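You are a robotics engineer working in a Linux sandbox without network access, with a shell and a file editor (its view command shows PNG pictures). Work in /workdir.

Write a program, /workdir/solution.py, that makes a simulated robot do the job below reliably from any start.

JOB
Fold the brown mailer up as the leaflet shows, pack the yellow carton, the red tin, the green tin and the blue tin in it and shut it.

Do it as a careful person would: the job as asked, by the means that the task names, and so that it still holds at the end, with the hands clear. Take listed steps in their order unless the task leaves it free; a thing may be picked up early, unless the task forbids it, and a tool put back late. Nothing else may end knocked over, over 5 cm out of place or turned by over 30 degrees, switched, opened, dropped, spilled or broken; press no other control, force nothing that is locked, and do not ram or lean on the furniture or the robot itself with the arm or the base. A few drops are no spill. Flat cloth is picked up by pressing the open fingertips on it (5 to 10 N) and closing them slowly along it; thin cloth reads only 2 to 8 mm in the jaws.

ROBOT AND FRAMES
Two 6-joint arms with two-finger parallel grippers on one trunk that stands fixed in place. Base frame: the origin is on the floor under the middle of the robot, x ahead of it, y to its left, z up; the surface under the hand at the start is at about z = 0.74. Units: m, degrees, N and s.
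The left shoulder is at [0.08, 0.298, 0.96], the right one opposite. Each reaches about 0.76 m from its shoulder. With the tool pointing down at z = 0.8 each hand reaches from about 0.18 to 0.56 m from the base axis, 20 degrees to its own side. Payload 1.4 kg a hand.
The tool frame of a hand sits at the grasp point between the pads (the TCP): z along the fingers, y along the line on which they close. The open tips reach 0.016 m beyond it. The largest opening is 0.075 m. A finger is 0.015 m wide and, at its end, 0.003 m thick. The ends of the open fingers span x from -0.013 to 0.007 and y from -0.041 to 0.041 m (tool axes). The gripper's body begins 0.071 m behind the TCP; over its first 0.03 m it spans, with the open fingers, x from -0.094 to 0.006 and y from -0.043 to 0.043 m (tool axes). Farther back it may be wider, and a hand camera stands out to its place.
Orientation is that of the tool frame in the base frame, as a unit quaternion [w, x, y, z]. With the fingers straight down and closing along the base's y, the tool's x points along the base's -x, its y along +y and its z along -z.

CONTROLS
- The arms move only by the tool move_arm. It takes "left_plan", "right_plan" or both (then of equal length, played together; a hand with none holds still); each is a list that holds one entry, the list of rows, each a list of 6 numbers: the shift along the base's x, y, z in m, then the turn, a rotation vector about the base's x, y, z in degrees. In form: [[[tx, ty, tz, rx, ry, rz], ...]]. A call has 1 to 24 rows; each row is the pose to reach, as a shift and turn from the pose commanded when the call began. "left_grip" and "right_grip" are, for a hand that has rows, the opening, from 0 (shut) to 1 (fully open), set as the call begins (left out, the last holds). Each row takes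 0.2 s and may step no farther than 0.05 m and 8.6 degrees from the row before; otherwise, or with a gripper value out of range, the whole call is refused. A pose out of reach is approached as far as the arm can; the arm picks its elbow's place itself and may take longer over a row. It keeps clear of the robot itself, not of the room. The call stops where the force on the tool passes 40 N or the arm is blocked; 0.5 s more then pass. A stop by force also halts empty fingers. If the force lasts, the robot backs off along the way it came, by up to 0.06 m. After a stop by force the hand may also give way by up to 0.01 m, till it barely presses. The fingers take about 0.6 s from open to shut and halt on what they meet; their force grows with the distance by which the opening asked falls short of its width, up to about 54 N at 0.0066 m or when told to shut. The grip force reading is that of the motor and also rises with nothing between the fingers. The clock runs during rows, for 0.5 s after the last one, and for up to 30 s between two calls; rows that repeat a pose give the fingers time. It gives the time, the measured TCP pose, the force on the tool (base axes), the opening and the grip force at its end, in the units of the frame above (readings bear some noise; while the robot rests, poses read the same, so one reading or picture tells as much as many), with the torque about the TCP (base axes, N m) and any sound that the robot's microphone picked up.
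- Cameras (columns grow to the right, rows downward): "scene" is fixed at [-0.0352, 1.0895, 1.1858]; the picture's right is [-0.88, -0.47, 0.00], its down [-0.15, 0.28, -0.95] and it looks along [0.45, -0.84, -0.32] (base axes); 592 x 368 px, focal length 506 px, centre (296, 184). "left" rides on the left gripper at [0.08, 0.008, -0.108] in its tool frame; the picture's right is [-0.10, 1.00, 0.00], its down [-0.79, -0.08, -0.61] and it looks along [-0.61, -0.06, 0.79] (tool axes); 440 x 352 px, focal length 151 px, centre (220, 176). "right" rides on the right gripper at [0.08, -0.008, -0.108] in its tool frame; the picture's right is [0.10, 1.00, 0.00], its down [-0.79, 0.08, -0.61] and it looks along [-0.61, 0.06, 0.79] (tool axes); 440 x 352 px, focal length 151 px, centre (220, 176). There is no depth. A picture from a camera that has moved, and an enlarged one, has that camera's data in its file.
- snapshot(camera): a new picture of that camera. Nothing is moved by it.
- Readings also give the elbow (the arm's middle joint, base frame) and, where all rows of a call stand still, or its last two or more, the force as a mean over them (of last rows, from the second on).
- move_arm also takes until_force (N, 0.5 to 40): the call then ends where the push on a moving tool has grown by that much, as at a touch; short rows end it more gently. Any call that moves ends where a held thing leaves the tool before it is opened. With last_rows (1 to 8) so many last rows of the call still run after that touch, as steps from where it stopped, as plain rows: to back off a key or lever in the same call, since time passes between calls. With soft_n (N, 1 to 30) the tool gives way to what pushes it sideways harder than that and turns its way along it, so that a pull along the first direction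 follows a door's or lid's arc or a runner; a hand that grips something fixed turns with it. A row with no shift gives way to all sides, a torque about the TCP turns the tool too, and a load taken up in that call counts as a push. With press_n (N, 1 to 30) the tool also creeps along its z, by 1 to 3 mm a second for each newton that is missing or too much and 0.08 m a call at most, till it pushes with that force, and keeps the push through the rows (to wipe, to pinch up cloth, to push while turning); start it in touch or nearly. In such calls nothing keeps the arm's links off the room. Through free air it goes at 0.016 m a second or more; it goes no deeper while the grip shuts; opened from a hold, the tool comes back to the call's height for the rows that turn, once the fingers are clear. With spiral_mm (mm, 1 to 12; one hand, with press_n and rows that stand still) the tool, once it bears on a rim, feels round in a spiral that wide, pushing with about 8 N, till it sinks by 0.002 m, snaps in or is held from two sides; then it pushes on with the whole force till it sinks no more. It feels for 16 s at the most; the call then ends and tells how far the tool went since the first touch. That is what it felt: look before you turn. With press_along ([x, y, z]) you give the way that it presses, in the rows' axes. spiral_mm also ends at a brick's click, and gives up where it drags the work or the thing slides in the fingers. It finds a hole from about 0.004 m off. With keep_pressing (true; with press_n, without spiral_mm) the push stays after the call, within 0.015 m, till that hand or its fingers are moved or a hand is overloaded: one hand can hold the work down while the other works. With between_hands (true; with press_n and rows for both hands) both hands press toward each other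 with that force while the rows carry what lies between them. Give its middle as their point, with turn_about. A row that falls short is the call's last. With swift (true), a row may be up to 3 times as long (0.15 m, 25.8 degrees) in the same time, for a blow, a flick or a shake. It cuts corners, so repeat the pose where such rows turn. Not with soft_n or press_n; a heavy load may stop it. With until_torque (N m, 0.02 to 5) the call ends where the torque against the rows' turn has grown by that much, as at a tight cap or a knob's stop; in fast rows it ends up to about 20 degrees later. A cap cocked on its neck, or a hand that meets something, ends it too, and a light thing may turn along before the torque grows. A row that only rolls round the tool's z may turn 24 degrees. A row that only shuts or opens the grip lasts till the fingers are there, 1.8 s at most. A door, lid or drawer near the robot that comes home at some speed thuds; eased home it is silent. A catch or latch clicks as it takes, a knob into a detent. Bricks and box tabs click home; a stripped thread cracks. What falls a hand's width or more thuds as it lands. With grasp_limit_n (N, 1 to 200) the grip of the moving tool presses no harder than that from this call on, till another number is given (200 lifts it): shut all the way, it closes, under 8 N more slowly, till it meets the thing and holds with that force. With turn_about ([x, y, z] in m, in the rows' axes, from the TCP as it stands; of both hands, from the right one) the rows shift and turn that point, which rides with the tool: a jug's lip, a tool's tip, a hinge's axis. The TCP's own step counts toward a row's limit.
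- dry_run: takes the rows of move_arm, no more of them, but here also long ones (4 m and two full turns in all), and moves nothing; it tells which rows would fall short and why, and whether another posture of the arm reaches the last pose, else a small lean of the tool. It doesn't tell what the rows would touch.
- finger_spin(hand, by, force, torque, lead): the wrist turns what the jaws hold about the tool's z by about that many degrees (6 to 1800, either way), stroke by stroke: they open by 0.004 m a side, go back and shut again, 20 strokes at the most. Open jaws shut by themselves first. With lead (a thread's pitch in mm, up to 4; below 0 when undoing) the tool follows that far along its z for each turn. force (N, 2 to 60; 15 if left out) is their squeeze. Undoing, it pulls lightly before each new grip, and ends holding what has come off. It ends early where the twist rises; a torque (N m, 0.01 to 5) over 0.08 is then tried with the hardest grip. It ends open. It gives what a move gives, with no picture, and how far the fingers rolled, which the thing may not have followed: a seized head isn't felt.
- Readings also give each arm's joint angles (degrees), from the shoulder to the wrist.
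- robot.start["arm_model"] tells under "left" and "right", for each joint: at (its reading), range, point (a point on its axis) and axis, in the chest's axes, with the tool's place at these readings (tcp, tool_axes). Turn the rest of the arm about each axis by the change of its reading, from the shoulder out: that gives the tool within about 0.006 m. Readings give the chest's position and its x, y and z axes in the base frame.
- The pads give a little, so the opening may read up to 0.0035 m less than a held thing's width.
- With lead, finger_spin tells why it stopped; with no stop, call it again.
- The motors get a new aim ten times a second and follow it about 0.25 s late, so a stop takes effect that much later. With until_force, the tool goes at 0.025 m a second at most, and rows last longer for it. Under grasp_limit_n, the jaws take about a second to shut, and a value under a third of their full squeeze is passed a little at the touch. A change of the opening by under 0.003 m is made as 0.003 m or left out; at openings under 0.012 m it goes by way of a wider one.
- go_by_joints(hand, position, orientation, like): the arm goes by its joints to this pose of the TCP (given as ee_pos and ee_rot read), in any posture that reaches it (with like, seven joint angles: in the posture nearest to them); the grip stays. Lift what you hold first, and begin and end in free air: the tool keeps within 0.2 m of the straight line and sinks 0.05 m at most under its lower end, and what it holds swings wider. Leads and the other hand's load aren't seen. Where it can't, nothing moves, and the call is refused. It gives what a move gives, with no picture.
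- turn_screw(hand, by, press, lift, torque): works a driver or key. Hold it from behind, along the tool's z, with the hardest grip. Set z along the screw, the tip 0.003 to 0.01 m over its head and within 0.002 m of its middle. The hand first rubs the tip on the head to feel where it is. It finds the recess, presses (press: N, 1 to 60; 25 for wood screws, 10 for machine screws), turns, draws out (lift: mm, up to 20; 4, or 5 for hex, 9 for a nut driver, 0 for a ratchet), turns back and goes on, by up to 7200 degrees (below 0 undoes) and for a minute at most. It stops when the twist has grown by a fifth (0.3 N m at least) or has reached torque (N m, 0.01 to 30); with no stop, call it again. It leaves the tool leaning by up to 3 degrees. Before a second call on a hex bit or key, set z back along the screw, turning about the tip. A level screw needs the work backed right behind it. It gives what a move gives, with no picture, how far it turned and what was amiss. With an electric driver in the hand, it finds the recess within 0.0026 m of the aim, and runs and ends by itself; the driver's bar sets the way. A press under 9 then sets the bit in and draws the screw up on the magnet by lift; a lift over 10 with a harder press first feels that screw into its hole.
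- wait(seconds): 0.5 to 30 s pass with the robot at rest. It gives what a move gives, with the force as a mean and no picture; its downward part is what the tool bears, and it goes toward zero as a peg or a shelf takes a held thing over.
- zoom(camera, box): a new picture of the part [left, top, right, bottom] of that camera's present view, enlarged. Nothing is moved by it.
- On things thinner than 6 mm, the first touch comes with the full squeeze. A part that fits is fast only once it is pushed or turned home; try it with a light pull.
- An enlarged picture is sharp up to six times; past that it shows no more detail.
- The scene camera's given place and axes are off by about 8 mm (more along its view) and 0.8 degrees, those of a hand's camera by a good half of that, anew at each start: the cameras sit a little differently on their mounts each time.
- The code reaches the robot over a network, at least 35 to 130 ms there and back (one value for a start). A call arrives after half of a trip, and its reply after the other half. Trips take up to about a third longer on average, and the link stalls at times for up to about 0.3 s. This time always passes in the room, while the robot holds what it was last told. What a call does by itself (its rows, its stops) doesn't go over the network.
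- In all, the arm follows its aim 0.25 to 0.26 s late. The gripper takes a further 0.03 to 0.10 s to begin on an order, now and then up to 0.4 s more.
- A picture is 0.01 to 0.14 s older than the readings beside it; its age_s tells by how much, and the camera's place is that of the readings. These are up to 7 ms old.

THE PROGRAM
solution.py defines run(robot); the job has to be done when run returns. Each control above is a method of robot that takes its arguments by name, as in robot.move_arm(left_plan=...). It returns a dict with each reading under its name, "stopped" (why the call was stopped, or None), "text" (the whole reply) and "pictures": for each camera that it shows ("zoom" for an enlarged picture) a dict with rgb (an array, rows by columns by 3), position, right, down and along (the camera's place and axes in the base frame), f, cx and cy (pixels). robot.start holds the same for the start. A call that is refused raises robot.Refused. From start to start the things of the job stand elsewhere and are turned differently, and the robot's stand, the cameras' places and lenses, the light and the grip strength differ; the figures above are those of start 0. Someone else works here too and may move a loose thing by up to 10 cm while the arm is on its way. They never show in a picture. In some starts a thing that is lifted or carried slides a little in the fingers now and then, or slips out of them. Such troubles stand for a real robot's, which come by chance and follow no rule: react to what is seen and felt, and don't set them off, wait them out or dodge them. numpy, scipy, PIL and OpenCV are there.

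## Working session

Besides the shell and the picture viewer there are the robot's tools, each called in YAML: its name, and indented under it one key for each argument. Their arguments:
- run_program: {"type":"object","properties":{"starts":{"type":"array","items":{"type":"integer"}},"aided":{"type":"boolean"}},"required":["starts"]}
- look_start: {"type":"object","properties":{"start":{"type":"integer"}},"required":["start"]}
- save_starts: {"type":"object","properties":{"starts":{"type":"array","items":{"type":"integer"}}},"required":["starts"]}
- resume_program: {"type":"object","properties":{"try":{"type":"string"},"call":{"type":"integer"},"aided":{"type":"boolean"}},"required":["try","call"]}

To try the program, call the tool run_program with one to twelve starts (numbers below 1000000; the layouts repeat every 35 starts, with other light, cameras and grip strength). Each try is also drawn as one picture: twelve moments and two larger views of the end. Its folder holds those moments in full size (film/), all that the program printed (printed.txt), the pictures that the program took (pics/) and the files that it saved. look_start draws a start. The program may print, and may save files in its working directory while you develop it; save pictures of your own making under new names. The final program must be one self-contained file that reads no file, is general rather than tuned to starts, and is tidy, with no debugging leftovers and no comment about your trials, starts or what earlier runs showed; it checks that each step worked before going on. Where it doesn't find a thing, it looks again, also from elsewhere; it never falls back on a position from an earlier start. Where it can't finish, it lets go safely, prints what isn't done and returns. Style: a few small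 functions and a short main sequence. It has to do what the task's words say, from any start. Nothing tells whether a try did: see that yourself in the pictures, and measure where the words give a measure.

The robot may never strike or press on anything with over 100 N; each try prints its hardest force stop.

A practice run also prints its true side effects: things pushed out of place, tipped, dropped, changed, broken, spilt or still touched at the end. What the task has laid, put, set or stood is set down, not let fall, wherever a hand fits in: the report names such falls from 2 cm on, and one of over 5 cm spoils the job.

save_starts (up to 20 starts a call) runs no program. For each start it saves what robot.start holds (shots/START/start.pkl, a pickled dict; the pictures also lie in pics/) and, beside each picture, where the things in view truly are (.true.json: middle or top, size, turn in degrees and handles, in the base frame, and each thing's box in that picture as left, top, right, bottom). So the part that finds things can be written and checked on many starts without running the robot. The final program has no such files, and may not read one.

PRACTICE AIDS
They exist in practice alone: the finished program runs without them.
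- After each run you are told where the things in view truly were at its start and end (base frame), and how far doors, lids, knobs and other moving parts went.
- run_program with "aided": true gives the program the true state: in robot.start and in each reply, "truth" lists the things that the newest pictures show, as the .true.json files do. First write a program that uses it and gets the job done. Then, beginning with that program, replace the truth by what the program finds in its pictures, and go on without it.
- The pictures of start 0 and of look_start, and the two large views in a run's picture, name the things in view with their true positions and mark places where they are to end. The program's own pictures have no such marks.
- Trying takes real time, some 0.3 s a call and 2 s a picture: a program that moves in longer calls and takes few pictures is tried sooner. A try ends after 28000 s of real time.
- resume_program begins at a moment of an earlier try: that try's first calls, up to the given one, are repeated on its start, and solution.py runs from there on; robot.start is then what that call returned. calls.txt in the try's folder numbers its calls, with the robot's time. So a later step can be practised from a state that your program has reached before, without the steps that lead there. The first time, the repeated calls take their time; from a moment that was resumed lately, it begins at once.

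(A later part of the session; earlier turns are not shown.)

run_program:
  starts: [0,1,4,6,9,10,11,13,14,15,16,17]
  aided: true

```text
start 0: the program ran to its end; ended at 2178 s after 1222 calls; force stops 1, the hardest at 40 N; side effects: none; picture: runs/085_start0/film.png
truly, at the start (base frame, m): brown mailer middle [0.394, 0.09, 0.741], turned -101.0 degrees; yellow carton middle [0.201, -0.098, 0.751], turned 2.0 degrees; brown mailer inside top [0.398, 0.089, 0.743], turned -101.0 degrees; red tin middle [0.266, 0.393, 0.75], turned 20.0 degrees; green tin middle [0.445, 0.396, 0.75], turned -23.0 degrees; blue tin middle [0.204, -0.244, 0.75], turned 75.0 degrees; brown mailer right front ear middle [0.277, -0.018, 0.741], turned to -0.0 degrees (shut 90.0, open 0.0); brown mailer left wall top middle [0.427, 0.259, 0.741], turned to 0.0 degrees (shut 90.0, open 0.0); brown mailer left inner wall middle [0.434, 0.293, 0.741], turned to 0.0 degrees (shut 90.0, open 0.0); brown mailer left outer wall middle [0.42, 0.224, 0.741], turned to 0.0 degrees (shut 90.0, open 0.0); brown mailer left front ear middle [0.325, 0.234, 0.741], turned to -0.0 degrees (shut 90.0, open 0.0); brown mailer right outer wall middle [0.369, -0.044, 0.741], turned to 0.0 degrees (shut 90.0, open 0.0); brown mailer right wall top middle [0.362, -0.079, 0.741], turned to 0.0 degrees (shut 90.0, open 0.0); brown mailer right inner wall middle [0.355, -0.113, 0.741], turned to 0.0 degrees (shut 90.0, open 0.0); brown mailer front wall middle [0.3, 0.108, 0.741], turned to 0.0 degrees (shut 90.0, open 0.0); brown mailer left back ear middle [0.512, 0.198, 0.741], turned to 0.0 degrees (shut 90.0, open 0.0)
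truly, at the end (base frame, m): brown mailer middle [0.361, -0.031, 0.741], turned -130.0 degrees; brown mailer left wall top middle [0.425, 0.046, 0.806], turned to 91.7 degrees (shut 90.0, open 0.0); brown mailer right wall top middle [0.297, -0.108, 0.806], turned to 92.5 degrees (shut 90.0, open 0.0); brown mailer left lid wing middle [0.418, 0.037, 0.78], turned to 98.1 degrees (shut 90.0, open 0.0); brown mailer left outer wall middle [0.428, 0.048, 0.774], turned to 89.6 degrees (shut 90.0, open 0.0); brown mailer left inner wall middle [0.423, 0.043, 0.774], turned to 87.6 degrees (shut 90.0, open 0.0); brown mailer right outer wall middle [0.294, -0.11, 0.774], turned to 89.6 degrees (shut 90.0, open 0.0); brown mailer right lid wing middle [0.303, -0.1, 0.78], turned to 93.6 degrees (shut 90.0, open 0.0); brown mailer right inner wall middle [0.299, -0.105, 0.774], turned to 86.9 degrees (shut 90.0, open 0.0); brown mailer lid middle [0.361, -0.031, 0.804], turned to 91.0 degrees (shut 90.0, open 0.0); brown mailer front wall middle [0.312, 0.01, 0.774], turned to 89.2 degrees (shut 90.0, open 0.0); brown mailer tuck flap middle [0.314, 0.008, 0.773], turned to 88.7 degrees (shut 90.0, open 0.0); brown mailer back wall middle [0.409, -0.072, 0.774], turned to 91.2 degrees (shut 90.0, open 0.0); leaflet middle [0.612, 0.5, 0.873], turned -95.0 degrees
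truly, parts that move: brown mailer right front ear turns from 90 (shut) to 0 (open) degrees: -0 at the start, -20.2 to 150.8 on the way, 89.6 at the end; brown mailer left wall top turns from 90 (shut) to 0 (open) degrees: 0 at the start, -3.7 to 94.1 on the way, 91.7 at the end; brown mailer left inner wall turns from 90 (shut) to 0 (open) degrees: 0 at the start, 0 to 103.7 on the way, 87.6 at the end; brown mailer left outer wall turns from 90 (shut) to 0 (open) degrees: 0 at the start, -0.2 to 91.1 on the way, 89.6 at the end; brown mailer left front ear turns from 90 (shut) to 0 (open) degrees: -0 at the start, -38.9 to 150.3 on the way, 89.6 at the end; brown mailer right outer wall turns from 90 (shut) to 0 (open) degrees: 0 at the start, -0.2 to 90.4 on the way, 89.6 at the end; brown mailer right wall top turns from 90 (shut) to 0 (open) degrees: 0 at the start, -3.9 to 99.1 on the way, 92.5 at the end; brown mailer right inner wall turns from 90 (shut) to 0 (open) degrees: 0 at the start, 0 to 105 on the way, 86.9 at the end
STOP 222 stopped in row 1 (right hand): the force on the tool passed its limit at 40 N (th
!!! withdraw right Failed('a hand bumped into something')
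!!! NOT DONE pry up the right wing 229
end 1222 real 1766 cpu 136

start 1: the program ran to its end; ended at 2460 s after 1357 calls; force stops 2, the hardest at 40 N; side effects: none; picture: runs/085_start1/film.png
truly, at the start (base frame, m): brown mailer middle [0.426, 0.153, 0.741], turned -103.0 degrees; yellow carton middle [0.611, -0.138, 0.751], turned -60.0 degrees; brown mailer inside top [0.43, 0.152, 0.743], turned -103.0 degrees; red tin middle [0.585, 0.323, 0.75], turned -95.0 degrees; green tin middle [0.581, 0.423, 0.75], turned -136.0 degrees; blue tin middle [0.497, -0.311, 0.75], turned -94.0 degrees; brown mailer front wall middle [0.332, 0.176, 0.741], turned to 0.0 degrees (shut 90.0, open 0.0); brown mailer right front ear middle [0.303, 0.05, 0.741], turned to -0.0 degrees (shut 90.0, open 0.0); brown mailer left front ear middle [0.363, 0.3, 0.741], turned to -0.0 degrees (shut 90.0, open 0.0); brown mailer right outer wall middle [0.394, 0.021, 0.741], turned to 0.0 degrees (shut 90.0, open 0.0); brown mailer left outer wall middle [0.457, 0.286, 0.741], turned to 0.0 degrees (shut 90.0, open 0.0); brown mailer right wall top middle [0.386, -0.014, 0.741], turned to 0.0 degrees (shut 90.0, open 0.0); brown mailer left wall top middle [0.465, 0.32, 0.741], turned to 0.0 degrees (shut 90.0, open 0.0); brown mailer back wall middle [0.52, 0.131, 0.741], turned to -0.0 degrees (shut 90.0, open 0.0); brown mailer right inner wall middle [0.378, -0.048, 0.741], turned to 0.0 degrees (shut 90.0, open 0.0); brown mailer left inner wall middle [0.474, 0.355, 0.741], turned to 0.0 degrees (shut 90.0, open 0.0)
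truly, at the end (base frame, m): brown mailer middle [0.369, -0.035, 0.741], turned -130.0 degrees; brown mailer left wall top middle [0.433, 0.042, 0.806], turned to 90.9 degrees (shut 90.0, open 0.0); brown mailer right wall top middle [0.305, -0.112, 0.806], turned to 92.7 degrees (shut 90.0, open 0.0); brown mailer front wall middle [0.32, 0.006, 0.774], turned to 89.2 degrees (shut 90.0, open 0.0); brown mailer tuck flap middle [0.322, 0.004, 0.773], turned to 88.6 degrees (shut 90.0, open 0.0); brown mailer lid middle [0.369, -0.035, 0.804], turned to 91.0 degrees (shut 90.0, open 0.0); brown mailer left lid wing middle [0.426, 0.034, 0.78], turned to 95.7 degrees (shut 90.0, open 0.0); brown mailer left inner wall middle [0.431, 0.039, 0.774], turned to 88.5 degrees (shut 90.0, open 0.0); brown mailer left outer wall middle [0.435, 0.044, 0.774], turned to 89.6 degrees (shut 90.0, open 0.0); brown mailer right outer wall middle [0.303, -0.115, 0.774], turned to 89.6 degrees (shut 90.0, open 0.0); brown mailer right lid wing middle [0.311, -0.106, 0.78], turned to 90.9 degrees (shut 90.0, open 0.0); brown mailer right inner wall middle [0.307, -0.109, 0.774], turned to 86.6 degrees (shut 90.0, open 0.0); brown mailer back wall middle [0.418, -0.076, 0.774], turned to 91.1 degrees (shut 90.0, open 0.0)
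truly, parts that move: brown mailer front wall turns from 90 (shut) to 0 (open) degrees: 0 at the start, 0 to 153.3 on the way, 89.2 at the end; brown mailer right front ear turns from 90 (shut) to 0 (open) degrees: -0 at the start, -28.9 to 148.7 on the way, 89.6 at the end; brown mailer left front ear turns from 90 (shut) to 0 (open) degrees: -0 at the start, -53.1 to 148.1 on the way, 89.6 at the end; brown mailer right outer wall turns from 90 (shut) to 0 (open) degrees: 0 at the start, -0.2 to 90.4 on the way, 89.6 at the end; brown mailer left outer wall turns from 90 (shut) to 0 (open) degrees: 0 at the start, -0.2 to 91.1 on the way, 89.6 at the end; brown mailer right wall top turns from 90 (shut) to 0 (open) degrees: 0 at the start, -0.2 to 98.6 on the way, 92.7 at the end; brown mailer left wall top turns from 90 (shut) to 0 (open) degrees: 0 at the start, -0.6 to 93.9 on the way, 90.9 at the end; brown mailer back wall turns from 90 (shut) to 0 (open) degrees: -0 at the start, -0.4 to 148.2 on the way, 91.1 at the end
!!! NOT DONE pry up the front 288
STOP 301 stopped in row 1 (right hand): the force on the tool passed its limit at 40 N (th
!!! withdraw right Failed('a hand bumped into something')
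!!! NOT DONE pry up the front 308
STOP 322 stopped in row 1 (right hand): the force on the tool passed its limit at 40 N (th
!!! withdraw right Failed('a hand bumped into something')
!!! NOT DONE pry up the front 329
!!! NOT DONE fold the right wing 1228
end 1357 real 1858 cpu 145

start 4: the program ran to its end; ended at 2023 s after 1156 calls; force stops 0; side effects: none; picture: runs/085_start4/film.png
truly, at the start (base frame, m): brown mailer middle [0.424, -0.016, 0.741], turned -122.0 degrees; yellow carton middle [0.609, -0.336, 0.751], turned 12.0 degrees; brown mailer inside top [0.428, -0.018, 0.743], turned -122.0 degrees; red tin middle [0.519, 0.417, 0.75], turned 119.0 degrees; green tin middle [0.523, 0.294, 0.75], turned 30.0 degrees; blue tin middle [0.473, -0.329, 0.75], turned 128.0 degrees; brown mailer front wall middle [0.343, 0.036, 0.741], turned to 0.0 degrees (shut 90.0, open 0.0); brown mailer left front ear middle [0.413, 0.144, 0.741], turned to -0.0 degrees (shut 90.0, open 0.0); brown mailer right front ear middle [0.275, -0.074, 0.741], turned to -0.0 degrees (shut 90.0, open 0.0); brown mailer left outer wall middle [0.497, 0.099, 0.741], turned to 0.0 degrees (shut 90.0, open 0.0); brown mailer left wall top middle [0.516, 0.129, 0.741], turned to 0.0 degrees (shut 90.0, open 0.0); brown mailer right outer wall middle [0.351, -0.131, 0.741], turned to 0.0 degrees (shut 90.0, open 0.0); brown mailer left inner wall middle [0.535, 0.159, 0.741], turned to 0.0 degrees (shut 90.0, open 0.0); brown mailer back wall middle [0.506, -0.068, 0.741], turned to -0.0 degrees (shut 90.0, open 0.0); brown mailer right wall top middle [0.332, -0.161, 0.741], turned to 0.0 degrees (shut 90.0, open 0.0); brown mailer left back ear middle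 [0.574, 0.042, 0.741], turned to 0.0 degrees (shut 90.0, open 0.0)
truly, at the end (base frame, m): brown mailer middle [0.353, -0.029, 0.741], turned -130.0 degrees; brown mailer right wall top middle [0.289, -0.106, 0.806], turned to 92.7 degrees (shut 90.0, open 0.0); brown mailer left wall top middle [0.417, 0.048, 0.806], turned to 92.0 degrees (shut 90.0, open 0.0); brown mailer right lid wing middle [0.295, -0.1, 0.78], turned to 90.4 degrees (shut 90.0, open 0.0); brown mailer right outer wall middle [0.287, -0.109, 0.774], turned to 89.6 degrees (shut 90.0, open 0.0); brown mailer right inner wall middle [0.292, -0.103, 0.774], turned to 86.6 degrees (shut 90.0, open 0.0); brown mailer left lid wing middle [0.41, 0.04, 0.78], turned to 96.9 degrees (shut 90.0, open 0.0); brown mailer left outer wall middle [0.419, 0.051, 0.774], turned to 89.6 degrees (shut 90.0, open 0.0); brown mailer left inner wall middle [0.415, 0.045, 0.774], turned to 87.4 degrees (shut 90.0, open 0.0); brown mailer lid middle [0.354, -0.029, 0.804], turned to 91.0 degrees (shut 90.0, open 0.0); brown mailer back wall middle [0.402, -0.069, 0.774], turned to 91.2 degrees (shut 90.0, open 0.0); brown mailer front wall middle [0.304, 0.012, 0.774], turned to 89.2 degrees (shut 90.0, open 0.0); brown mailer tuck flap middle [0.306, 0.01, 0.773], turned to 88.7 degrees (shut 90.0, open 0.0)
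truly, parts that move: brown mailer front wall turns from 90 (shut) to 0 (open) degrees: 0 at the start, 0 to 150.6 on the way, 89.2 at the end; brown mailer left front ear turns from 90 (shut) to 0 (open) degrees: -0 at the start, -43.3 to 149 on the way, 89.6 at the end; brown mailer right front ear turns from 90 (shut) to 0 (open) degrees: -0 at the start, -22.8 to 150.1 on the way, 89.6 at the end; brown mailer left outer wall turns from 90 (shut) to 0 (open) degrees: 0 at the start, -0.2 to 90.6 on the way, 89.6 at the end; brown mailer left wall top turns from 90 (shut) to 0 (open) degrees: 0 at the start, -0.4 to 94.1 on the way, 92 at the end; brown mailer right outer wall turns from 90 (shut) to 0 (open) degrees: 0 at the start, -0.3 to 90.4 on the way, 89.6 at the end; brown mailer left inner wall turns from 90 (shut) to 0 (open) degrees: 0 at the start, -0.1 to 107.1 on the way, 87.4 at the end; brown mailer back wall turns from 90 (shut) to 0 (open) degrees: -0 at the start, -0.6 to 149.4 on the way, 91.2 at the end
end 1156 real 1611 cpu 136

start 6: the program ran to its end; ended at 2449 s after 1392 calls; force stops 5, the hardest at 40 N; side effects: none; picture: runs/085_start6/film.png
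truly, at the start (base frame, m): brown mailer middle [0.442, -0.016, 0.741], turned -81.0 degrees; yellow carton middle [0.637, -0.343, 0.751], turned -27.0 degrees; brown mailer inside top [0.446, -0.015, 0.743], turned -81.0 degrees; red tin middle [0.516, 0.26, 0.75], turned 91.0 degrees; green tin middle [0.558, 0.176, 0.75], turned -49.0 degrees; blue tin middle [0.351, -0.37, 0.75], turned 139.0 degrees; brown mailer right front ear middle [0.369, -0.158, 0.741], turned to -0.0 degrees (shut 90.0, open 0.0); brown mailer left front ear middle [0.327, 0.096, 0.741], turned to -0.0 degrees (shut 90.0, open 0.0); brown mailer front wall middle [0.347, -0.032, 0.741], turned to 0.0 degrees (shut 90.0, open 0.0); brown mailer right outer wall middle [0.464, -0.15, 0.741], turned to 0.0 degrees (shut 90.0, open 0.0); brown mailer right wall top middle [0.47, -0.186, 0.741], turned to 0.0 degrees (shut 90.0, open 0.0); brown mailer left outer wall middle [0.42, 0.118, 0.741], turned to 0.0 degrees (shut 90.0, open 0.0); brown mailer right inner wall middle [0.475, -0.22, 0.741], turned to 0.0 degrees (shut 90.0, open 0.0); brown mailer left wall top middle [0.414, 0.154, 0.741], turned to 0.0 degrees (shut 90.0, open 0.0); brown mailer left inner wall middle [0.408, 0.188, 0.741], turned to 0.0 degrees (shut 90.0, open 0.0); brown mailer right back ear middle [0.557, -0.128, 0.741], turned to 0.0 degrees (shut 90.0, open 0.0)
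truly, at the end (base frame, m): brown mailer middle [0.37, -0.033, 0.741], turned -129.0 degrees; brown mailer left wall top middle [0.433, 0.045, 0.807], turned to 90.3 degrees (shut 90.0, open 0.0); brown mailer right wall top middle [0.308, -0.112, 0.806], turned to 92.1 degrees (shut 90.0, open 0.0); brown mailer left front ear middle [0.405, 0.067, 0.773], turned to 89.6 degrees (shut 90.0, open 0.0); brown mailer front wall middle [0.32, 0.007, 0.774], turned to 89.2 degrees (shut 90.0, open 0.0); brown mailer tuck flap middle [0.322, 0.005, 0.773], turned to 88.6 degrees (shut 90.0, open 0.0); brown mailer lid middle [0.37, -0.033, 0.804], turned to 91.0 degrees (shut 90.0, open 0.0); brown mailer left lid wing middle [0.427, 0.037, 0.78], turned to 94.5 degrees (shut 90.0, open 0.0); brown mailer right lid wing middle [0.313, -0.105, 0.78], turned to 90.0 degrees (shut 90.0, open 0.0); brown mailer right outer wall middle [0.306, -0.114, 0.774], turned to 89.6 degrees (shut 90.0, open 0.0); brown mailer right inner wall middle [0.31, -0.109, 0.774], turned to 87.3 degrees (shut 90.0, open 0.0); brown mailer left inner wall middle [0.43, 0.042, 0.774], turned to 89.1 degrees (shut 90.0, open 0.0); brown mailer left outer wall middle [0.435, 0.048, 0.774], turned to 89.6 degrees (shut 90.0, open 0.0); brown mailer back wall middle [0.42, -0.073, 0.774], turned to 91.1 degrees (shut 90.0, open 0.0)
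truly, parts that move: brown mailer right front ear turns from 90 (shut) to 0 (open) degrees: -0 at the start, -56.3 to 151.3 on the way, 89.6 at the end; brown mailer left front ear turns from 90 (shut) to 0 (open) degrees: -0 at the start, -56.3 to 159 on the way, 89.6 at the end; brown mailer front wall turns from 90 (shut) to 0 (open) degrees: 0 at the start, 0 to 154.2 on the way, 89.2 at the end; brown mailer right outer wall turns from 90 (shut) to 0 (open) degrees: 0 at the start, -0.2 to 90.4 on the way, 89.6 at the end; brown mailer right wall top turns from 90 (shut) to 0 (open) degrees: 0 at the start, 0 to 99 on the way, 92.1 at the end; brown mailer left outer wall turns from 90 (shut) to 0 (open) degrees: 0 at the start, -0.2 to 90.5 on the way, 89.6 at the end; brown mailer right inner wall turns from 90 (shut) to 0 (open) degrees: 0 at the start, -0.1 to 110.3 on the way, 87.3 at the end; brown mailer left wall top turns from 90 (shut) to 0 (open) degrees: 0 at the start, -0.5 to 93.6 on the way, 90.3 at the end
!!! NOT DONE pry up the right wing 280
STOP 358 stopped in row 2 (right hand): the force on the tool passed its limit at 40 N (th
!!! withdraw left Failed('a hand bumped into something')
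!!! NOT DONE fold up the front wall 367
STOP 540 stopped in row 3 (right hand): the force on the tool passed its limit at 40 N (th
!!! back_off 540 Failed('a hand bumped into something')
!!! withdraw left Failed('a hand bumped into something')
!!! withdraw right Failed('a hand bumped into something')
end 1392 real 1834 cpu 149

start 9: the program ran to its end; ended at 2100 s after 1195 calls; force stops 0; side effects: none; picture: runs/085_start9/film.png
truly, at the start (base frame, m): brown mailer middle [0.366, 0.075, 0.741], turned -89.0 degrees; yellow carton middle [0.323, -0.299, 0.751], turned 96.0 degrees; brown mailer inside top [0.37, 0.075, 0.743], turned -89.0 degrees; red tin middle [0.3, 0.374, 0.75], turned -49.0 degrees; green tin middle [0.384, 0.387, 0.75], turned -121.0 degrees; blue tin middle [0.511, -0.189, 0.75], turned -62.0 degrees; brown mailer right front ear middle [0.273, -0.055, 0.741], turned to -0.0 degrees (shut 90.0, open 0.0); brown mailer right outer wall middle [0.368, -0.061, 0.741], turned to 0.0 degrees (shut 90.0, open 0.0); brown mailer left outer wall middle [0.364, 0.211, 0.741], turned to 0.0 degrees (shut 90.0, open 0.0); brown mailer right wall top middle [0.369, -0.097, 0.741], turned to 0.0 degrees (shut 90.0, open 0.0); brown mailer front wall middle [0.27, 0.074, 0.741], turned to 0.0 degrees (shut 90.0, open 0.0); brown mailer left wall top middle [0.364, 0.247, 0.741], turned to 0.0 degrees (shut 90.0, open 0.0); brown mailer left front ear middle [0.269, 0.202, 0.741], turned to -0.0 degrees (shut 90.0, open 0.0); brown mailer left inner wall middle [0.363, 0.282, 0.741], turned to 0.0 degrees (shut 90.0, open 0.0); brown mailer right inner wall middle [0.369, -0.132, 0.741], turned to 0.0 degrees (shut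 90.0, open 0.0); brown mailer left back ear middle [0.46, 0.205, 0.741], turned to 0.0 degrees (shut 90.0, open 0.0)
truly, at the end (base frame, m): brown mailer middle [0.36, -0.036, 0.741], turned -130.0 degrees; brown mailer right wall top middle [0.295, -0.113, 0.806], turned to 92.6 degrees (shut 90.0, open 0.0); brown mailer left wall top middle [0.424, 0.041, 0.806], turned to 90.9 degrees (shut 90.0, open 0.0); brown mailer left front ear middle [0.396, 0.064, 0.773], turned to 89.6 degrees (shut 90.0, open 0.0); brown mailer front wall middle [0.31, 0.006, 0.774], turned to 89.2 degrees (shut 90.0, open 0.0); brown mailer tuck flap middle [0.312, 0.004, 0.773], turned to 88.7 degrees (shut 90.0, open 0.0); brown mailer right lid wing middle [0.301, -0.106, 0.78], turned to 91.0 degrees (shut 90.0, open 0.0); brown mailer right outer wall middle [0.293, -0.115, 0.774], turned to 89.6 degrees (shut 90.0, open 0.0); brown mailer lid middle [0.36, -0.036, 0.804], turned to 91.0 degrees (shut 90.0, open 0.0); brown mailer left lid wing middle [0.418, 0.034, 0.78], turned to 92.2 degrees (shut 90.0, open 0.0); brown mailer right inner wall middle [0.298, -0.11, 0.774], turned to 86.7 degrees (shut 90.0, open 0.0); brown mailer left inner wall middle [0.421, 0.038, 0.774], turned to 88.5 degrees (shut 90.0, open 0.0); brown mailer left outer wall middle [0.426, 0.044, 0.774], turned to 89.6 degrees (shut 90.0, open 0.0); brown mailer back wall middle [0.408, -0.076, 0.774], turned to 91.2 degrees (shut 90.0, open 0.0)
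truly, parts that move: brown mailer right front ear turns from 90 (shut) to 0 (open) degrees: -0 at the start, -29.1 to 155.1 on the way, 89.6 at the end; brown mailer right outer wall turns from 90 (shut) to 0 (open) degrees: 0 at the start, -0.2 to 90.4 on the way, 89.6 at the end; brown mailer left outer wall turns from 90 (shut) to 0 (open) degrees: 0 at the start, -0.3 to 91.2 on the way, 89.6 at the end; brown mailer right wall top turns from 90 (shut) to 0 (open) degrees: 0 at the start, -0.1 to 99.1 on the way, 92.6 at the end; brown mailer front wall turns from 90 (shut) to 0 (open) degrees: 0 at the start, 0 to 147.3 on the way, 89.2 at the end; brown mailer left wall top turns from 90 (shut) to 0 (open) degrees: 0 at the start, -2.5 to 93.4 on the way, 90.9 at the end; brown mailer left front ear turns from 90 (shut) to 0 (open) degrees: -0 at the start, -29.1 to 154.7 on the way, 89.6 at the end; brown mailer left inner wall turns from 90 (shut) to 0 (open) degrees: 0 at the start, -0.1 to 110.5 on the way, 88.5 at the end
!!! withdraw left Failed('the left hand finds no free way')
!!! NOT DONE turn in the left front ear 513
!!! withdraw left Failed('the left hand finds no free way')
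!!! NOT DONE turn in the left front ear 531
end 1195 real 1624 cpu 143

start 10: the program ran to its end; ended at 2044 s after 1151 calls; force stops 0; side effects: none; picture: runs/085_start10/film.png
truly, at the start (base frame, m): brown mailer middle [0.449, 0.02, 0.741], turned -98.0 degrees; yellow carton middle [0.553, -0.351, 0.751], turned -172.0 degrees; brown mailer inside top [0.453, 0.02, 0.743], turned -98.0 degrees; red tin middle [0.322, 0.293, 0.75], turned 35.0 degrees; green tin middle [0.507, 0.404, 0.75], turned -163.0 degrees; blue tin middle [0.302, -0.232, 0.75], turned 132.0 degrees; brown mailer right front ear middle [0.337, -0.094, 0.741], turned to -0.0 degrees (shut 90.0, open 0.0); brown mailer left front ear middle [0.372, 0.161, 0.741], turned to -0.0 degrees (shut 90.0, open 0.0); brown mailer front wall middle [0.353, 0.034, 0.741], turned to 0.0 degrees (shut 90.0, open 0.0); brown mailer right wall top middle [0.425, -0.15, 0.741], turned to 0.0 degrees (shut 90.0, open 0.0); brown mailer right outer wall middle [0.43, -0.115, 0.741], turned to 0.0 degrees (shut 90.0, open 0.0); brown mailer right inner wall middle [0.42, -0.185, 0.741], turned to 0.0 degrees (shut 90.0, open 0.0); brown mailer left outer wall middle [0.468, 0.155, 0.741], turned to 0.0 degrees (shut 90.0, open 0.0); brown mailer left wall top middle [0.472, 0.19, 0.741], turned to 0.0 degrees (shut 90.0, open 0.0); brown mailer left inner wall middle [0.477, 0.225, 0.741], turned to 0.0 degrees (shut 90.0, open 0.0); brown mailer right back ear middle [0.525, -0.12, 0.741], turned to 0.0 degrees (shut 90.0, open 0.0)
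truly, at the end (base frame, m): brown mailer middle [0.369, -0.036, 0.741], turned -129.0 degrees; brown mailer left wall top middle [0.432, 0.042, 0.807], turned to 90.3 degrees (shut 90.0, open 0.0); brown mailer right wall top middle [0.306, -0.113, 0.806], turned to 92.1 degrees (shut 90.0, open 0.0); brown mailer left lid wing middle [0.425, 0.034, 0.78], turned to 96.7 degrees (shut 90.0, open 0.0); brown mailer left outer wall middle [0.434, 0.045, 0.774], turned to 89.6 degrees (shut 90.0, open 0.0); brown mailer left inner wall middle [0.429, 0.039, 0.774], turned to 89.0 degrees (shut 90.0, open 0.0); brown mailer right outer wall middle [0.304, -0.116, 0.774], turned to 89.6 degrees (shut 90.0, open 0.0); brown mailer right lid wing middle [0.311, -0.107, 0.78], turned to 90.9 degrees (shut 90.0, open 0.0); brown mailer right inner wall middle [0.308, -0.11, 0.774], turned to 87.3 degrees (shut 90.0, open 0.0); brown mailer lid middle [0.369, -0.036, 0.804], turned to 91.0 degrees (shut 90.0, open 0.0); brown mailer front wall middle [0.319, 0.005, 0.774], turned to 89.2 degrees (shut 90.0, open 0.0); brown mailer tuck flap middle [0.321, 0.003, 0.773], turned to 88.6 degrees (shut 90.0, open 0.0); brown mailer back wall middle [0.418, -0.075, 0.774], turned to 91.1 degrees (shut 90.0, open 0.0); leaflet middle [0.685, 0.435, 0.873], turned -88.0 degrees
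truly, parts that move: brown mailer right front ear turns from 90 (shut) to 0 (open) degrees: -0 at the start, -26.6 to 152.7 on the way, 89.6 at the end; brown mailer left front ear turns from 90 (shut) to 0 (open) degrees: -0 at the start, -49.2 to 148.5 on the way, 89.6 at the end; brown mailer front wall turns from 90 (shut) to 0 (open) degrees: 0 at the start, 0 to 152.2 on the way, 89.2 at the end; brown mailer right wall top turns from 90 (shut) to 0 (open) degrees: 0 at the start, -3.4 to 99.3 on the way, 92.1 at the end; brown mailer right outer wall turns from 90 (shut) to 0 (open) degrees: 0 at the start, -0.2 to 90.4 on the way, 89.6 at the end; brown mailer right inner wall turns from 90 (shut) to 0 (open) degrees: 0 at the start, 0 to 111.2 on the way, 87.3 at the end; brown mailer left outer wall turns from 90 (shut) to 0 (open) degrees: 0 at the start, -0.2 to 90.4 on the way, 89.6 at the end; brown mailer left wall top turns from 90 (shut) to 0 (open) degrees: 0 at the start, -0.6 to 94.5 on the way, 90.3 at the end
end 1151 real 1555 cpu 132

start 11: the program ran to its end; ended at 2090 s after 1147 calls; force stops 0; side effects: none; picture: runs/085_start11/film.png
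truly, at the start (base frame, m): brown mailer middle [0.411, -0.043, 0.741], turned -106.0 degrees; yellow carton middle [0.425, -0.44, 0.751], turned 133.0 degrees; brown mailer inside top [0.415, -0.044, 0.743], turned -106.0 degrees; red tin middle [0.342, 0.206, 0.75], turned -45.0 degrees; green tin middle [0.535, 0.3, 0.75], turned 31.0 degrees; blue tin middle [0.684, -0.27, 0.75], turned 48.0 degrees; brown mailer right inner wall middle [0.355, -0.242, 0.741], turned to 0.0 degrees (shut 90.0, open 0.0); brown mailer right wall top middle [0.364, -0.208, 0.741], turned to 0.0 degrees (shut 90.0, open 0.0); brown mailer left front ear middle [0.355, 0.107, 0.741], turned to -0.0 degrees (shut 90.0, open 0.0); brown mailer right outer wall middle [0.374, -0.173, 0.741], turned to 0.0 degrees (shut 90.0, open 0.0); brown mailer right front ear middle [0.285, -0.14, 0.741], turned to -0.0 degrees (shut 90.0, open 0.0); brown mailer front wall middle [0.319, -0.016, 0.741], turned to 0.0 degrees (shut 90.0, open 0.0); brown mailer left outer wall middle [0.449, 0.088, 0.741], turned to 0.0 degrees (shut 90.0, open 0.0); brown mailer right back ear middle [0.468, -0.192, 0.741], turned to 0.0 degrees (shut 90.0, open 0.0); brown mailer left wall top middle [0.459, 0.123, 0.741], turned to 0.0 degrees (shut 90.0, open 0.0); brown mailer left inner wall middle [0.468, 0.157, 0.741], turned to 0.0 degrees (shut 90.0, open 0.0)
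truly, at the end (base frame, m): brown mailer middle [0.359, -0.036, 0.741], turned -129.0 degrees; brown mailer left wall top middle [0.422, 0.042, 0.807], turned to 88.3 degrees (shut 90.0, open 0.0); brown mailer right wall top middle [0.296, -0.114, 0.806], turned to 93.1 degrees (shut 90.0, open 0.0); brown mailer left front ear middle [0.394, 0.064, 0.773], turned to 89.6 degrees (shut 90.0, open 0.0); brown mailer left lid wing middle [0.416, 0.035, 0.78], turned to 92.3 degrees (shut 90.0, open 0.0); brown mailer front wall middle [0.309, 0.005, 0.774], turned to 89.2 degrees (shut 90.0, open 0.0); brown mailer lid middle [0.359, -0.036, 0.804], turned to 91.0 degrees (shut 90.0, open 0.0); brown mailer left inner wall middle [0.42, 0.039, 0.775], turned to 91.1 degrees (shut 90.0, open 0.0); brown mailer left outer wall middle [0.424, 0.045, 0.774], turned to 89.6 degrees (shut 90.0, open 0.0); brown mailer tuck flap middle [0.311, 0.003, 0.773], turned to 88.6 degrees (shut 90.0, open 0.0); brown mailer right lid wing middle [0.302, -0.107, 0.78], turned to 91.1 degrees (shut 90.0, open 0.0); brown mailer right outer wall middle [0.294, -0.117, 0.774], turned to 89.6 degrees (shut 90.0, open 0.0); brown mailer right inner wall middle [0.298, -0.111, 0.774], turned to 86.2 degrees (shut 90.0, open 0.0); brown mailer back wall middle [0.408, -0.076, 0.774], turned to 91.1 degrees (shut 90.0, open 0.0)
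truly, parts that move: brown mailer right inner wall turns from 90 (shut) to 0 (open) degrees: 0 at the start, -0.1 to 103.7 on the way, 86.2 at the end; brown mailer right wall top turns from 90 (shut) to 0 (open) degrees: 0 at the start, -4 to 99.5 on the way, 93.1 at the end; brown mailer left front ear turns from 90 (shut) to 0 (open) degrees: -0 at the start, -50.2 to 153.8 on the way, 89.6 at the end; brown mailer right outer wall turns from 90 (shut) to 0 (open) degrees: 0 at the start, -0.2 to 90.4 on the way, 89.6 at the end; brown mailer right front ear turns from 90 (shut) to 0 (open) degrees: -0 at the start, -27.1 to 153.8 on the way, 89.6 at the end; brown mailer front wall turns from 90 (shut) to 0 (open) degrees: 0 at the start, 0 to 152.4 on the way, 89.2 at the end; brown mailer left outer wall turns from 90 (shut) to 0 (open) degrees: 0 at the start, -0.2 to 90.5 on the way, 89.6 at the end; brown mailer right back ear turns from 90 (shut) to 0 (open) degrees: 0 at the start, -46.8 to 152 on the way, 89.6 at the end
!!! NOT DONE lift the lid 259
end 1147 real 1622 cpu 135

start 13: the program ran to its end; ended at 1772 s after 956 calls; force stops 2, the hardest at 43 N; side effects: none; picture: runs/085_start13/film.png
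truly, at the start (base frame, m): brown mailer middle [0.27, 0.081, 0.741], turned -102.0 degrees; yellow carton middle [0.552, -0.126, 0.751], turned 24.0 degrees; brown mailer inside top [0.274, 0.08, 0.743], turned -102.0 degrees; red tin middle [0.342, 0.406, 0.75], turned -31.0 degrees; green tin middle [0.445, 0.379, 0.75], turned 160.0 degrees; blue tin middle [0.306, -0.299, 0.75], turned 116.0 degrees; brown mailer left wall top middle [0.307, 0.249, 0.741], turned to 0.0 degrees (shut 90.0, open 0.0); brown mailer left inner wall middle [0.314, 0.284, 0.741], turned to 0.0 degrees (shut 90.0, open 0.0); brown mailer left outer wall middle [0.299, 0.214, 0.741], turned to 0.0 degrees (shut 90.0, open 0.0); brown mailer left front ear middle [0.204, 0.227, 0.741], turned to -0.0 degrees (shut 90.0, open 0.0); brown mailer left back ear middle [0.39, 0.186, 0.741], turned to 0.0 degrees (shut 90.0, open 0.0); brown mailer front wall middle [0.176, 0.102, 0.741], turned to 0.0 degrees (shut 90.0, open 0.0); brown mailer back wall middle [0.364, 0.06, 0.741], turned to -0.0 degrees (shut 90.0, open 0.0); brown mailer left lid wing middle [0.483, 0.153, 0.741], turned to 0.0 degrees (shut 90.0, open 0.0); brown mailer lid middle [0.457, 0.04, 0.741], turned to -0.0 degrees (shut 90.0, open 0.0); brown mailer right outer wall middle [0.241, -0.052, 0.741], turned to 0.0 degrees (shut 90.0, open 0.0)
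truly, at the end (base frame, m): brown mailer middle [0.388, -0.107, 0.741], turned -91.0 degrees; yellow carton middle [0.459, -0.519, 0.751], turned 0.0 degrees; brown mailer inside top [0.392, -0.107, 0.743], turned -91.0 degrees; red tin middle [0.342, 0.406, 0.75], turned -31.0 degrees; green tin middle [0.445, 0.379, 0.75], turned 160.0 degrees; blue tin middle [0.34, -0.52, 0.75], turned 115.0 degrees; brown mailer right inner wall middle [0.383, -0.313, 0.75], turned to 15.6 degrees (shut 90.0, open 0.0); brown mailer right lid wing middle [0.456, -0.225, 0.87], turned to -2.0 degrees (shut 90.0, open 0.0); brown mailer right front ear middle [0.344, -0.205, 0.778], turned to 90.9 degrees (shut 90.0, open 0.0); brown mailer right wall top middle [0.384, -0.279, 0.742], turned to 0.1 degrees (shut 90.0, open 0.0); brown mailer right outer wall middle [0.385, -0.243, 0.742], turned to 0.1 degrees (shut 90.0, open 0.0); brown mailer right back ear middle [0.422, -0.209, 0.774], turned to 88.0 degrees (shut 90.0, open 0.0); brown mailer left inner wall middle [0.393, 0.097, 0.755], turned to 24.1 degrees (shut 90.0, open 0.0); brown mailer tuck flap middle [0.462, -0.109, 0.96], turned to -0.1 degrees (shut 90.0, open 0.0); brown mailer front wall middle [0.318, -0.105, 0.773], turned to 78.4 degrees (shut 90.0, open 0.0); brown mailer lid middle [0.458, -0.109, 0.869], turned to -0.5 degrees (shut 90.0, open 0.0)
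truly, parts that move: brown mailer left wall top turns from 90 (shut) to 0 (open) degrees: 0 at the start, -1.3 to 1.6 on the way, 0.7 at the end; brown mailer left inner wall turns from 90 (shut) to 0 (open) degrees: 0 at the start, -0.1 to 57.9 on the way, 24.1 at the end; brown mailer left outer wall turns from 90 (shut) to 0 (open) degrees: 0 at the start, -0.1 to 0.4 on the way, -0 at the end; brown mailer left front ear turns from 90 (shut) to 0 (open) degrees: -0 at the start, -19.9 to 153.1 on the way, 90.8 at the end; brown mailer left back ear turns from 90 (shut) to 0 (open) degrees: 0 at the start, -31.7 to 155.7 on the way, 92.4 at the end; brown mailer front wall turns from 90 (shut) to 0 (open) degrees: 0 at the start, 0 to 142.9 on the way, 78.4 at the end; brown mailer back wall turns from 90 (shut) to 0 (open) degrees: -0 at the start, -0.3 to 148.8 on the way, 87.7 at the end; brown mailer left lid wing turns from 90 (shut) to 0 (open) degrees: 0 at the start, 0 to 0.1 on the way, 0 at the end
!!! NOT DONE draw the end walls upright 806
!!! NOT DONE draw the end walls upright 829
!!! NOT DONE draw the end walls upright 852
!!! NOT DONE draw the end walls upright 875
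!!! NOT DONE draw the end walls upright 931
!!! NOT DONE draw the end walls upright 954
Stopped, as the hands did not manage to draw the end walls upright. Not done: folding the 
!!! back_off 954 Failed('the hands did not manage to draw the end walls upright')
end 956 real 1240 cpu 130

start 14: the program ran to its end; ended at 2947 s after 1743 calls; force stops 2, the hardest at 40 N; side effects: none; picture: runs/085_start14/film.png
truly, at the start (base frame, m): brown mailer middle [0.372, 0.043, 0.741], turned -92.0 degrees; yellow carton middle [0.529, -0.175, 0.751], turned -54.0 degrees; brown mailer inside top [0.376, 0.043, 0.743], turned -92.0 degrees; red tin middle [0.313, 0.359, 0.75], turned 120.0 degrees; green tin middle [0.526, 0.245, 0.75], turned -123.0 degrees; blue tin middle [0.27, -0.25, 0.75], turned -76.0 degrees; brown mailer right front ear middle [0.272, -0.082, 0.741], turned to -0.0 degrees (shut 90.0, open 0.0); brown mailer right outer wall middle [0.367, -0.093, 0.741], turned to 0.0 degrees (shut 90.0, open 0.0); brown mailer front wall middle [0.276, 0.047, 0.741], turned to 0.0 degrees (shut 90.0, open 0.0); brown mailer right wall top middle [0.365, -0.129, 0.741], turned to 0.0 degrees (shut 90.0, open 0.0); brown mailer right inner wall middle [0.364, -0.164, 0.741], turned to 0.0 degrees (shut 90.0, open 0.0); brown mailer left front ear middle [0.282, 0.175, 0.741], turned to -0.0 degrees (shut 90.0, open 0.0); brown mailer left outer wall middle [0.378, 0.179, 0.741], turned to 0.0 degrees (shut 90.0, open 0.0); brown mailer left wall top middle [0.379, 0.215, 0.741], turned to 0.0 degrees (shut 90.0, open 0.0); brown mailer right back ear middle [0.462, -0.089, 0.741], turned to 0.0 degrees (shut 90.0, open 0.0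); brown mailer left inner wall middle [0.381, 0.25, 0.741], turned to 0.0 degrees (shut 90.0, open 0.0)
truly, at the end (base frame, m): brown mailer middle [0.399, -0.111, 0.741], turned -92.0 degrees; yellow carton middle [0.468, -0.517, 0.751], turned -90.0 degrees; brown mailer inside top [0.403, -0.111, 0.743], turned -92.0 degrees; red tin middle [0.313, 0.359, 0.75], turned 120.0 degrees; green tin middle [0.422, 0.356, 0.75], turned -161.0 degrees; blue tin middle [0.348, -0.517, 0.75], turned -142.0 degrees; brown mailer right inner wall middle [0.393, -0.317, 0.75], turned to 15.2 degrees (shut 90.0, open 0.0); brown mailer right lid wing middle [0.471, -0.229, 0.87], turned to -1.3 degrees (shut 90.0, open 0.0); brown mailer right front ear middle [0.356, -0.215, 0.776], turned to 78.2 degrees (shut 90.0, open 0.0); brown mailer right wall top middle [0.394, -0.282, 0.742], turned to 0.2 degrees (shut 90.0, open 0.0); brown mailer right outer wall middle [0.395, -0.247, 0.742], turned to 0.0 degrees (shut 90.0, open 0.0); brown mailer right back ear middle [0.435, -0.218, 0.775], turned to 76.9 degrees (shut 90.0, open 0.0); brown mailer tuck flap middle [0.481, -0.113, 0.959], turned to -0.8 degrees (shut 90.0, open 0.0); brown mailer front wall middle [0.331, -0.109, 0.773], turned to 82.7 degrees (shut 90.0, open 0.0); brown mailer left wall top middle [0.404, 0.033, 0.796], turned to 34.5 degrees (shut 90.0, open 0.0); brown mailer lid middle [0.474, -0.113, 0.869], turned to -0.0 degrees (shut 90.0, open 0.0)
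truly, parts that move: brown mailer right front ear turns from 90 (shut) to 0 (open) degrees: -0 at the start, -26.1 to 147.4 on the way, 78.2 at the end; brown mailer right outer wall turns from 90 (shut) to 0 (open) degrees: 0 at the start, -0.2 to 0.6 on the way, 0 at the end; brown mailer front wall turns from 90 (shut) to 0 (open) degrees: 0 at the start, 0 to 152 on the way, 82.7 at the end; brown mailer right wall top turns from 90 (shut) to 0 (open) degrees: 0 at the start, -2.3 to 10.3 on the way, 0.2 at the end; brown mailer right inner wall turns from 90 (shut) to 0 (open) degrees: 0 at the start, -0.2 to 45 on the way, 15.2 at the end; brown mailer left front ear turns from 90 (shut) to 0 (open) degrees: -0 at the start, -48.6 to 150.9 on the way, 89.7 at the end; brown mailer left outer wall turns from 90 (shut) to 0 (open) degrees: 0 at the start, -0.3 to 90.5 on the way, 51.7 at the end; brown mailer left wall top turns from 90 (shut) to 0 (open) degrees: 0 at the start, -2.6 to 61.1 on the way, 34.5 at the end
!!! withdraw left Failed('a hand bumped into something')
!!! withdraw right Failed('a hand bumped into something')
!!! NOT DONE roll over the left side 1368
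!!! NOT DONE roll over the left side 1425
!!! NOT DONE roll over the left side 1685
!!! NOT DONE roll over the left side 1741
Stopped, as the hands did not manage to roll over the left side. Not done: folding the mai
!!! back_off 1741 Failed('the hands did not manage to roll over the left side')
end 1743 real 2042 cpu 188

start 15: the program ran to its end; ended at 2061 s after 1158 calls; force stops 0; side effects: none; picture: runs/085_start15/film.png
truly, at the start (base frame, m): brown mailer middle [0.416, -0.066, 0.741], turned -83.0 degrees; yellow carton middle [0.643, -0.285, 0.751], turned -2.0 degrees; brown mailer inside top [0.42, -0.066, 0.743], turned -83.0 degrees; red tin middle [0.432, 0.281, 0.75], turned 92.0 degrees; green tin middle [0.532, 0.264, 0.75], turned -117.0 degrees; blue tin middle [0.344, -0.382, 0.75], turned 31.0 degrees; brown mailer right front ear middle [0.337, -0.206, 0.741], turned to -0.0 degrees (shut 90.0, open 0.0); brown mailer right outer wall middle [0.432, -0.201, 0.741], turned to 0.0 degrees (shut 90.0, open 0.0); brown mailer front wall middle [0.32, -0.078, 0.741], turned to 0.0 degrees (shut 90.0, open 0.0); brown mailer right wall top middle [0.436, -0.237, 0.741], turned to 0.0 degrees (shut 90.0, open 0.0); brown mailer right inner wall middle [0.441, -0.272, 0.741], turned to 0.0 degrees (shut 90.0, open 0.0); brown mailer left front ear middle [0.306, 0.05, 0.741], turned to -0.0 degrees (shut 90.0, open 0.0); brown mailer right back ear middle [0.526, -0.183, 0.741], turned to 0.0 degrees (shut 90.0, open 0.0); brown mailer back wall middle [0.512, -0.055, 0.741], turned to -0.0 degrees (shut 90.0, open 0.0); brown mailer left outer wall middle [0.399, 0.069, 0.741], turned to 0.0 degrees (shut 90.0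, open 0.0); brown mailer left wall top middle [0.395, 0.104, 0.741], turned to 0.0 degrees (shut 90.0, open 0.0)
truly, at the end (base frame, m): brown mailer middle [0.354, -0.032, 0.741], turned -129.0 degrees; brown mailer left wall top middle [0.418, 0.046, 0.807], turned to 86.9 degrees (shut 90.0, open 0.0); brown mailer left front ear middle [0.39, 0.068, 0.773], turned to 89.6 degrees (shut 90.0, open 0.0); brown mailer right wall top middle [0.291, -0.109, 0.806], turned to 92.3 degrees (shut 90.0, open 0.0); brown mailer front wall middle [0.304, 0.009, 0.774], turned to 89.2 degrees (shut 90.0, open 0.0); brown mailer tuck flap middle [0.307, 0.007, 0.773], turned to 88.7 degrees (shut 90.0, open 0.0); brown mailer left lid wing middle [0.412, 0.039, 0.78], turned to 92.3 degrees (shut 90.0, open 0.0); brown mailer left inner wall middle [0.415, 0.043, 0.775], turned to 92.5 degrees (shut 90.0, open 0.0); brown mailer left outer wall middle [0.42, 0.048, 0.774], turned to 89.6 degrees (shut 90.0, open 0.0); brown mailer lid middle [0.354, -0.032, 0.804], turned to 91.0 degrees (shut 90.0, open 0.0); brown mailer right lid wing middle [0.296, -0.102, 0.78], turned to 91.1 degrees (shut 90.0, open 0.0); brown mailer right outer wall middle [0.288, -0.112, 0.774], turned to 89.6 degrees (shut 90.0, open 0.0); brown mailer right inner wall middle [0.293, -0.106, 0.774], turned to 87.1 degrees (shut 90.0, open 0.0); brown mailer back wall middle [0.403, -0.072, 0.774], turned to 91.2 degrees (shut 90.0, open 0.0)
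truly, parts that move: brown mailer right front ear turns from 90 (shut) to 0 (open) degrees: -0 at the start, -27.3 to 150.3 on the way, 89.6 at the end; brown mailer right outer wall turns from 90 (shut) to 0 (open) degrees: 0 at the start, -0.2 to 90.4 on the way, 89.6 at the end; brown mailer front wall turns from 90 (shut) to 0 (open) degrees: 0 at the start, 0 to 152.5 on the way, 89.2 at the end; brown mailer right wall top turns from 90 (shut) to 0 (open) degrees: 0 at the start, 0 to 99.5 on the way, 92.3 at the end; brown mailer right inner wall turns from 90 (shut) to 0 (open) degrees: 0 at the start, -0.1 to 110.6 on the way, 87.1 at the end; brown mailer left front ear turns from 90 (shut) to 0 (open) degrees: -0 at the start, -50.5 to 150.2 on the way, 89.6 at the end; brown mailer right back ear turns from 90 (shut) to 0 (open) degrees: 0 at the start, -42.9 to 153.3 on the way, 89.6 at the end; brown mailer back wall turns from 90 (shut) to 0 (open) degrees: -0 at the start, -0.2 to 151.5 on the way, 91.2 at the end
end 1158 real 1645 cpu 136

start 16: the program ran to its end; ended at 2616 s after 1463 calls; force stops 1, the hardest at 40 N; side effects: none; picture: runs/085_start16/film.png
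truly, at the start (base frame, m): brown mailer middle [0.273, 0.024, 0.741], turned -109.0 degrees; yellow carton middle [0.391, -0.291, 0.751], turned 123.0 degrees; brown mailer inside top [0.277, 0.023, 0.743], turned -109.0 degrees; red tin middle [0.209, 0.271, 0.75], turned -143.0 degrees; green tin middle [0.327, 0.313, 0.75], turned -129.0 degrees; blue tin middle [0.492, -0.257, 0.75], turned 37.0 degrees; brown mailer left wall top middle [0.33, 0.186, 0.741], turned to 0.0 degrees (shut 90.0, open 0.0); brown mailer left inner wall middle [0.342, 0.22, 0.741], turned to 0.0 degrees (shut 90.0, open 0.0); brown mailer left outer wall middle [0.318, 0.152, 0.741], turned to 0.0 degrees (shut 90.0, open 0.0); brown mailer left back ear middle [0.406, 0.114, 0.741], turned to 0.0 degrees (shut 90.0, open 0.0); brown mailer right back ear middle [0.321, -0.129, 0.741], turned to 0.0 degrees (shut 90.0, open 0.0); brown mailer left front ear middle [0.226, 0.177, 0.741], turned to -0.0 degrees (shut 90.0, open 0.0); brown mailer right outer wall middle [0.228, -0.104, 0.741], turned to 0.0 degrees (shut 90.0, open 0.0); brown mailer right lid wing middle [0.417, -0.149, 0.741], turned to 0.0 degrees (shut 90.0, open 0.0); brown mailer back wall middle [0.365, -0.008, 0.741], turned to -0.0 degrees (shut 90.0, open 0.0); brown mailer right wall top middle [0.216, -0.138, 0.741], turned to 0.0 degrees (shut 90.0, open 0.0)
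truly, at the end (base frame, m): brown mailer middle [0.509, -0.114, 0.741], turned -120.0 degrees; yellow carton middle [0.461, -0.159, 0.754], turned -30.0 degrees; brown mailer inside top [0.512, -0.116, 0.743], turned -120.0 degrees; red tin middle [0.532, -0.095, 0.753], turned -94.0 degrees; green tin middle [0.508, -0.042, 0.753], turned 166.0 degrees; blue tin middle [0.473, -0.1, 0.753], turned -70.0 degrees; brown mailer right lid wing middle [0.461, -0.191, 0.821], turned to 93.0 degrees (shut 90.0, open 0.0); brown mailer right wall top middle [0.459, -0.201, 0.807], turned to 89.3 degrees (shut 90.0, open 0.0); brown mailer right outer wall middle [0.458, -0.204, 0.774], turned to 89.6 degrees (shut 90.0, open 0.0); brown mailer right inner wall middle [0.461, -0.197, 0.775], turned to 90.1 degrees (shut 90.0, open 0.0); leaflet middle [0.572, 0.411, 0.873], turned -80.0 degrees; brown mailer tuck flap middle [0.449, -0.079, 0.868], turned to 48.5 degrees (shut 90.0, open 0.0); brown mailer lid middle [0.518, -0.119, 0.841], turned to 55.2 degrees (shut 90.0, open 0.0); brown mailer front wall middle [0.454, -0.082, 0.774], turned to 90.9 degrees (shut 90.0, open 0.0); brown mailer back wall middle [0.564, -0.145, 0.774], turned to 91.1 degrees (shut 90.0, open 0.0)
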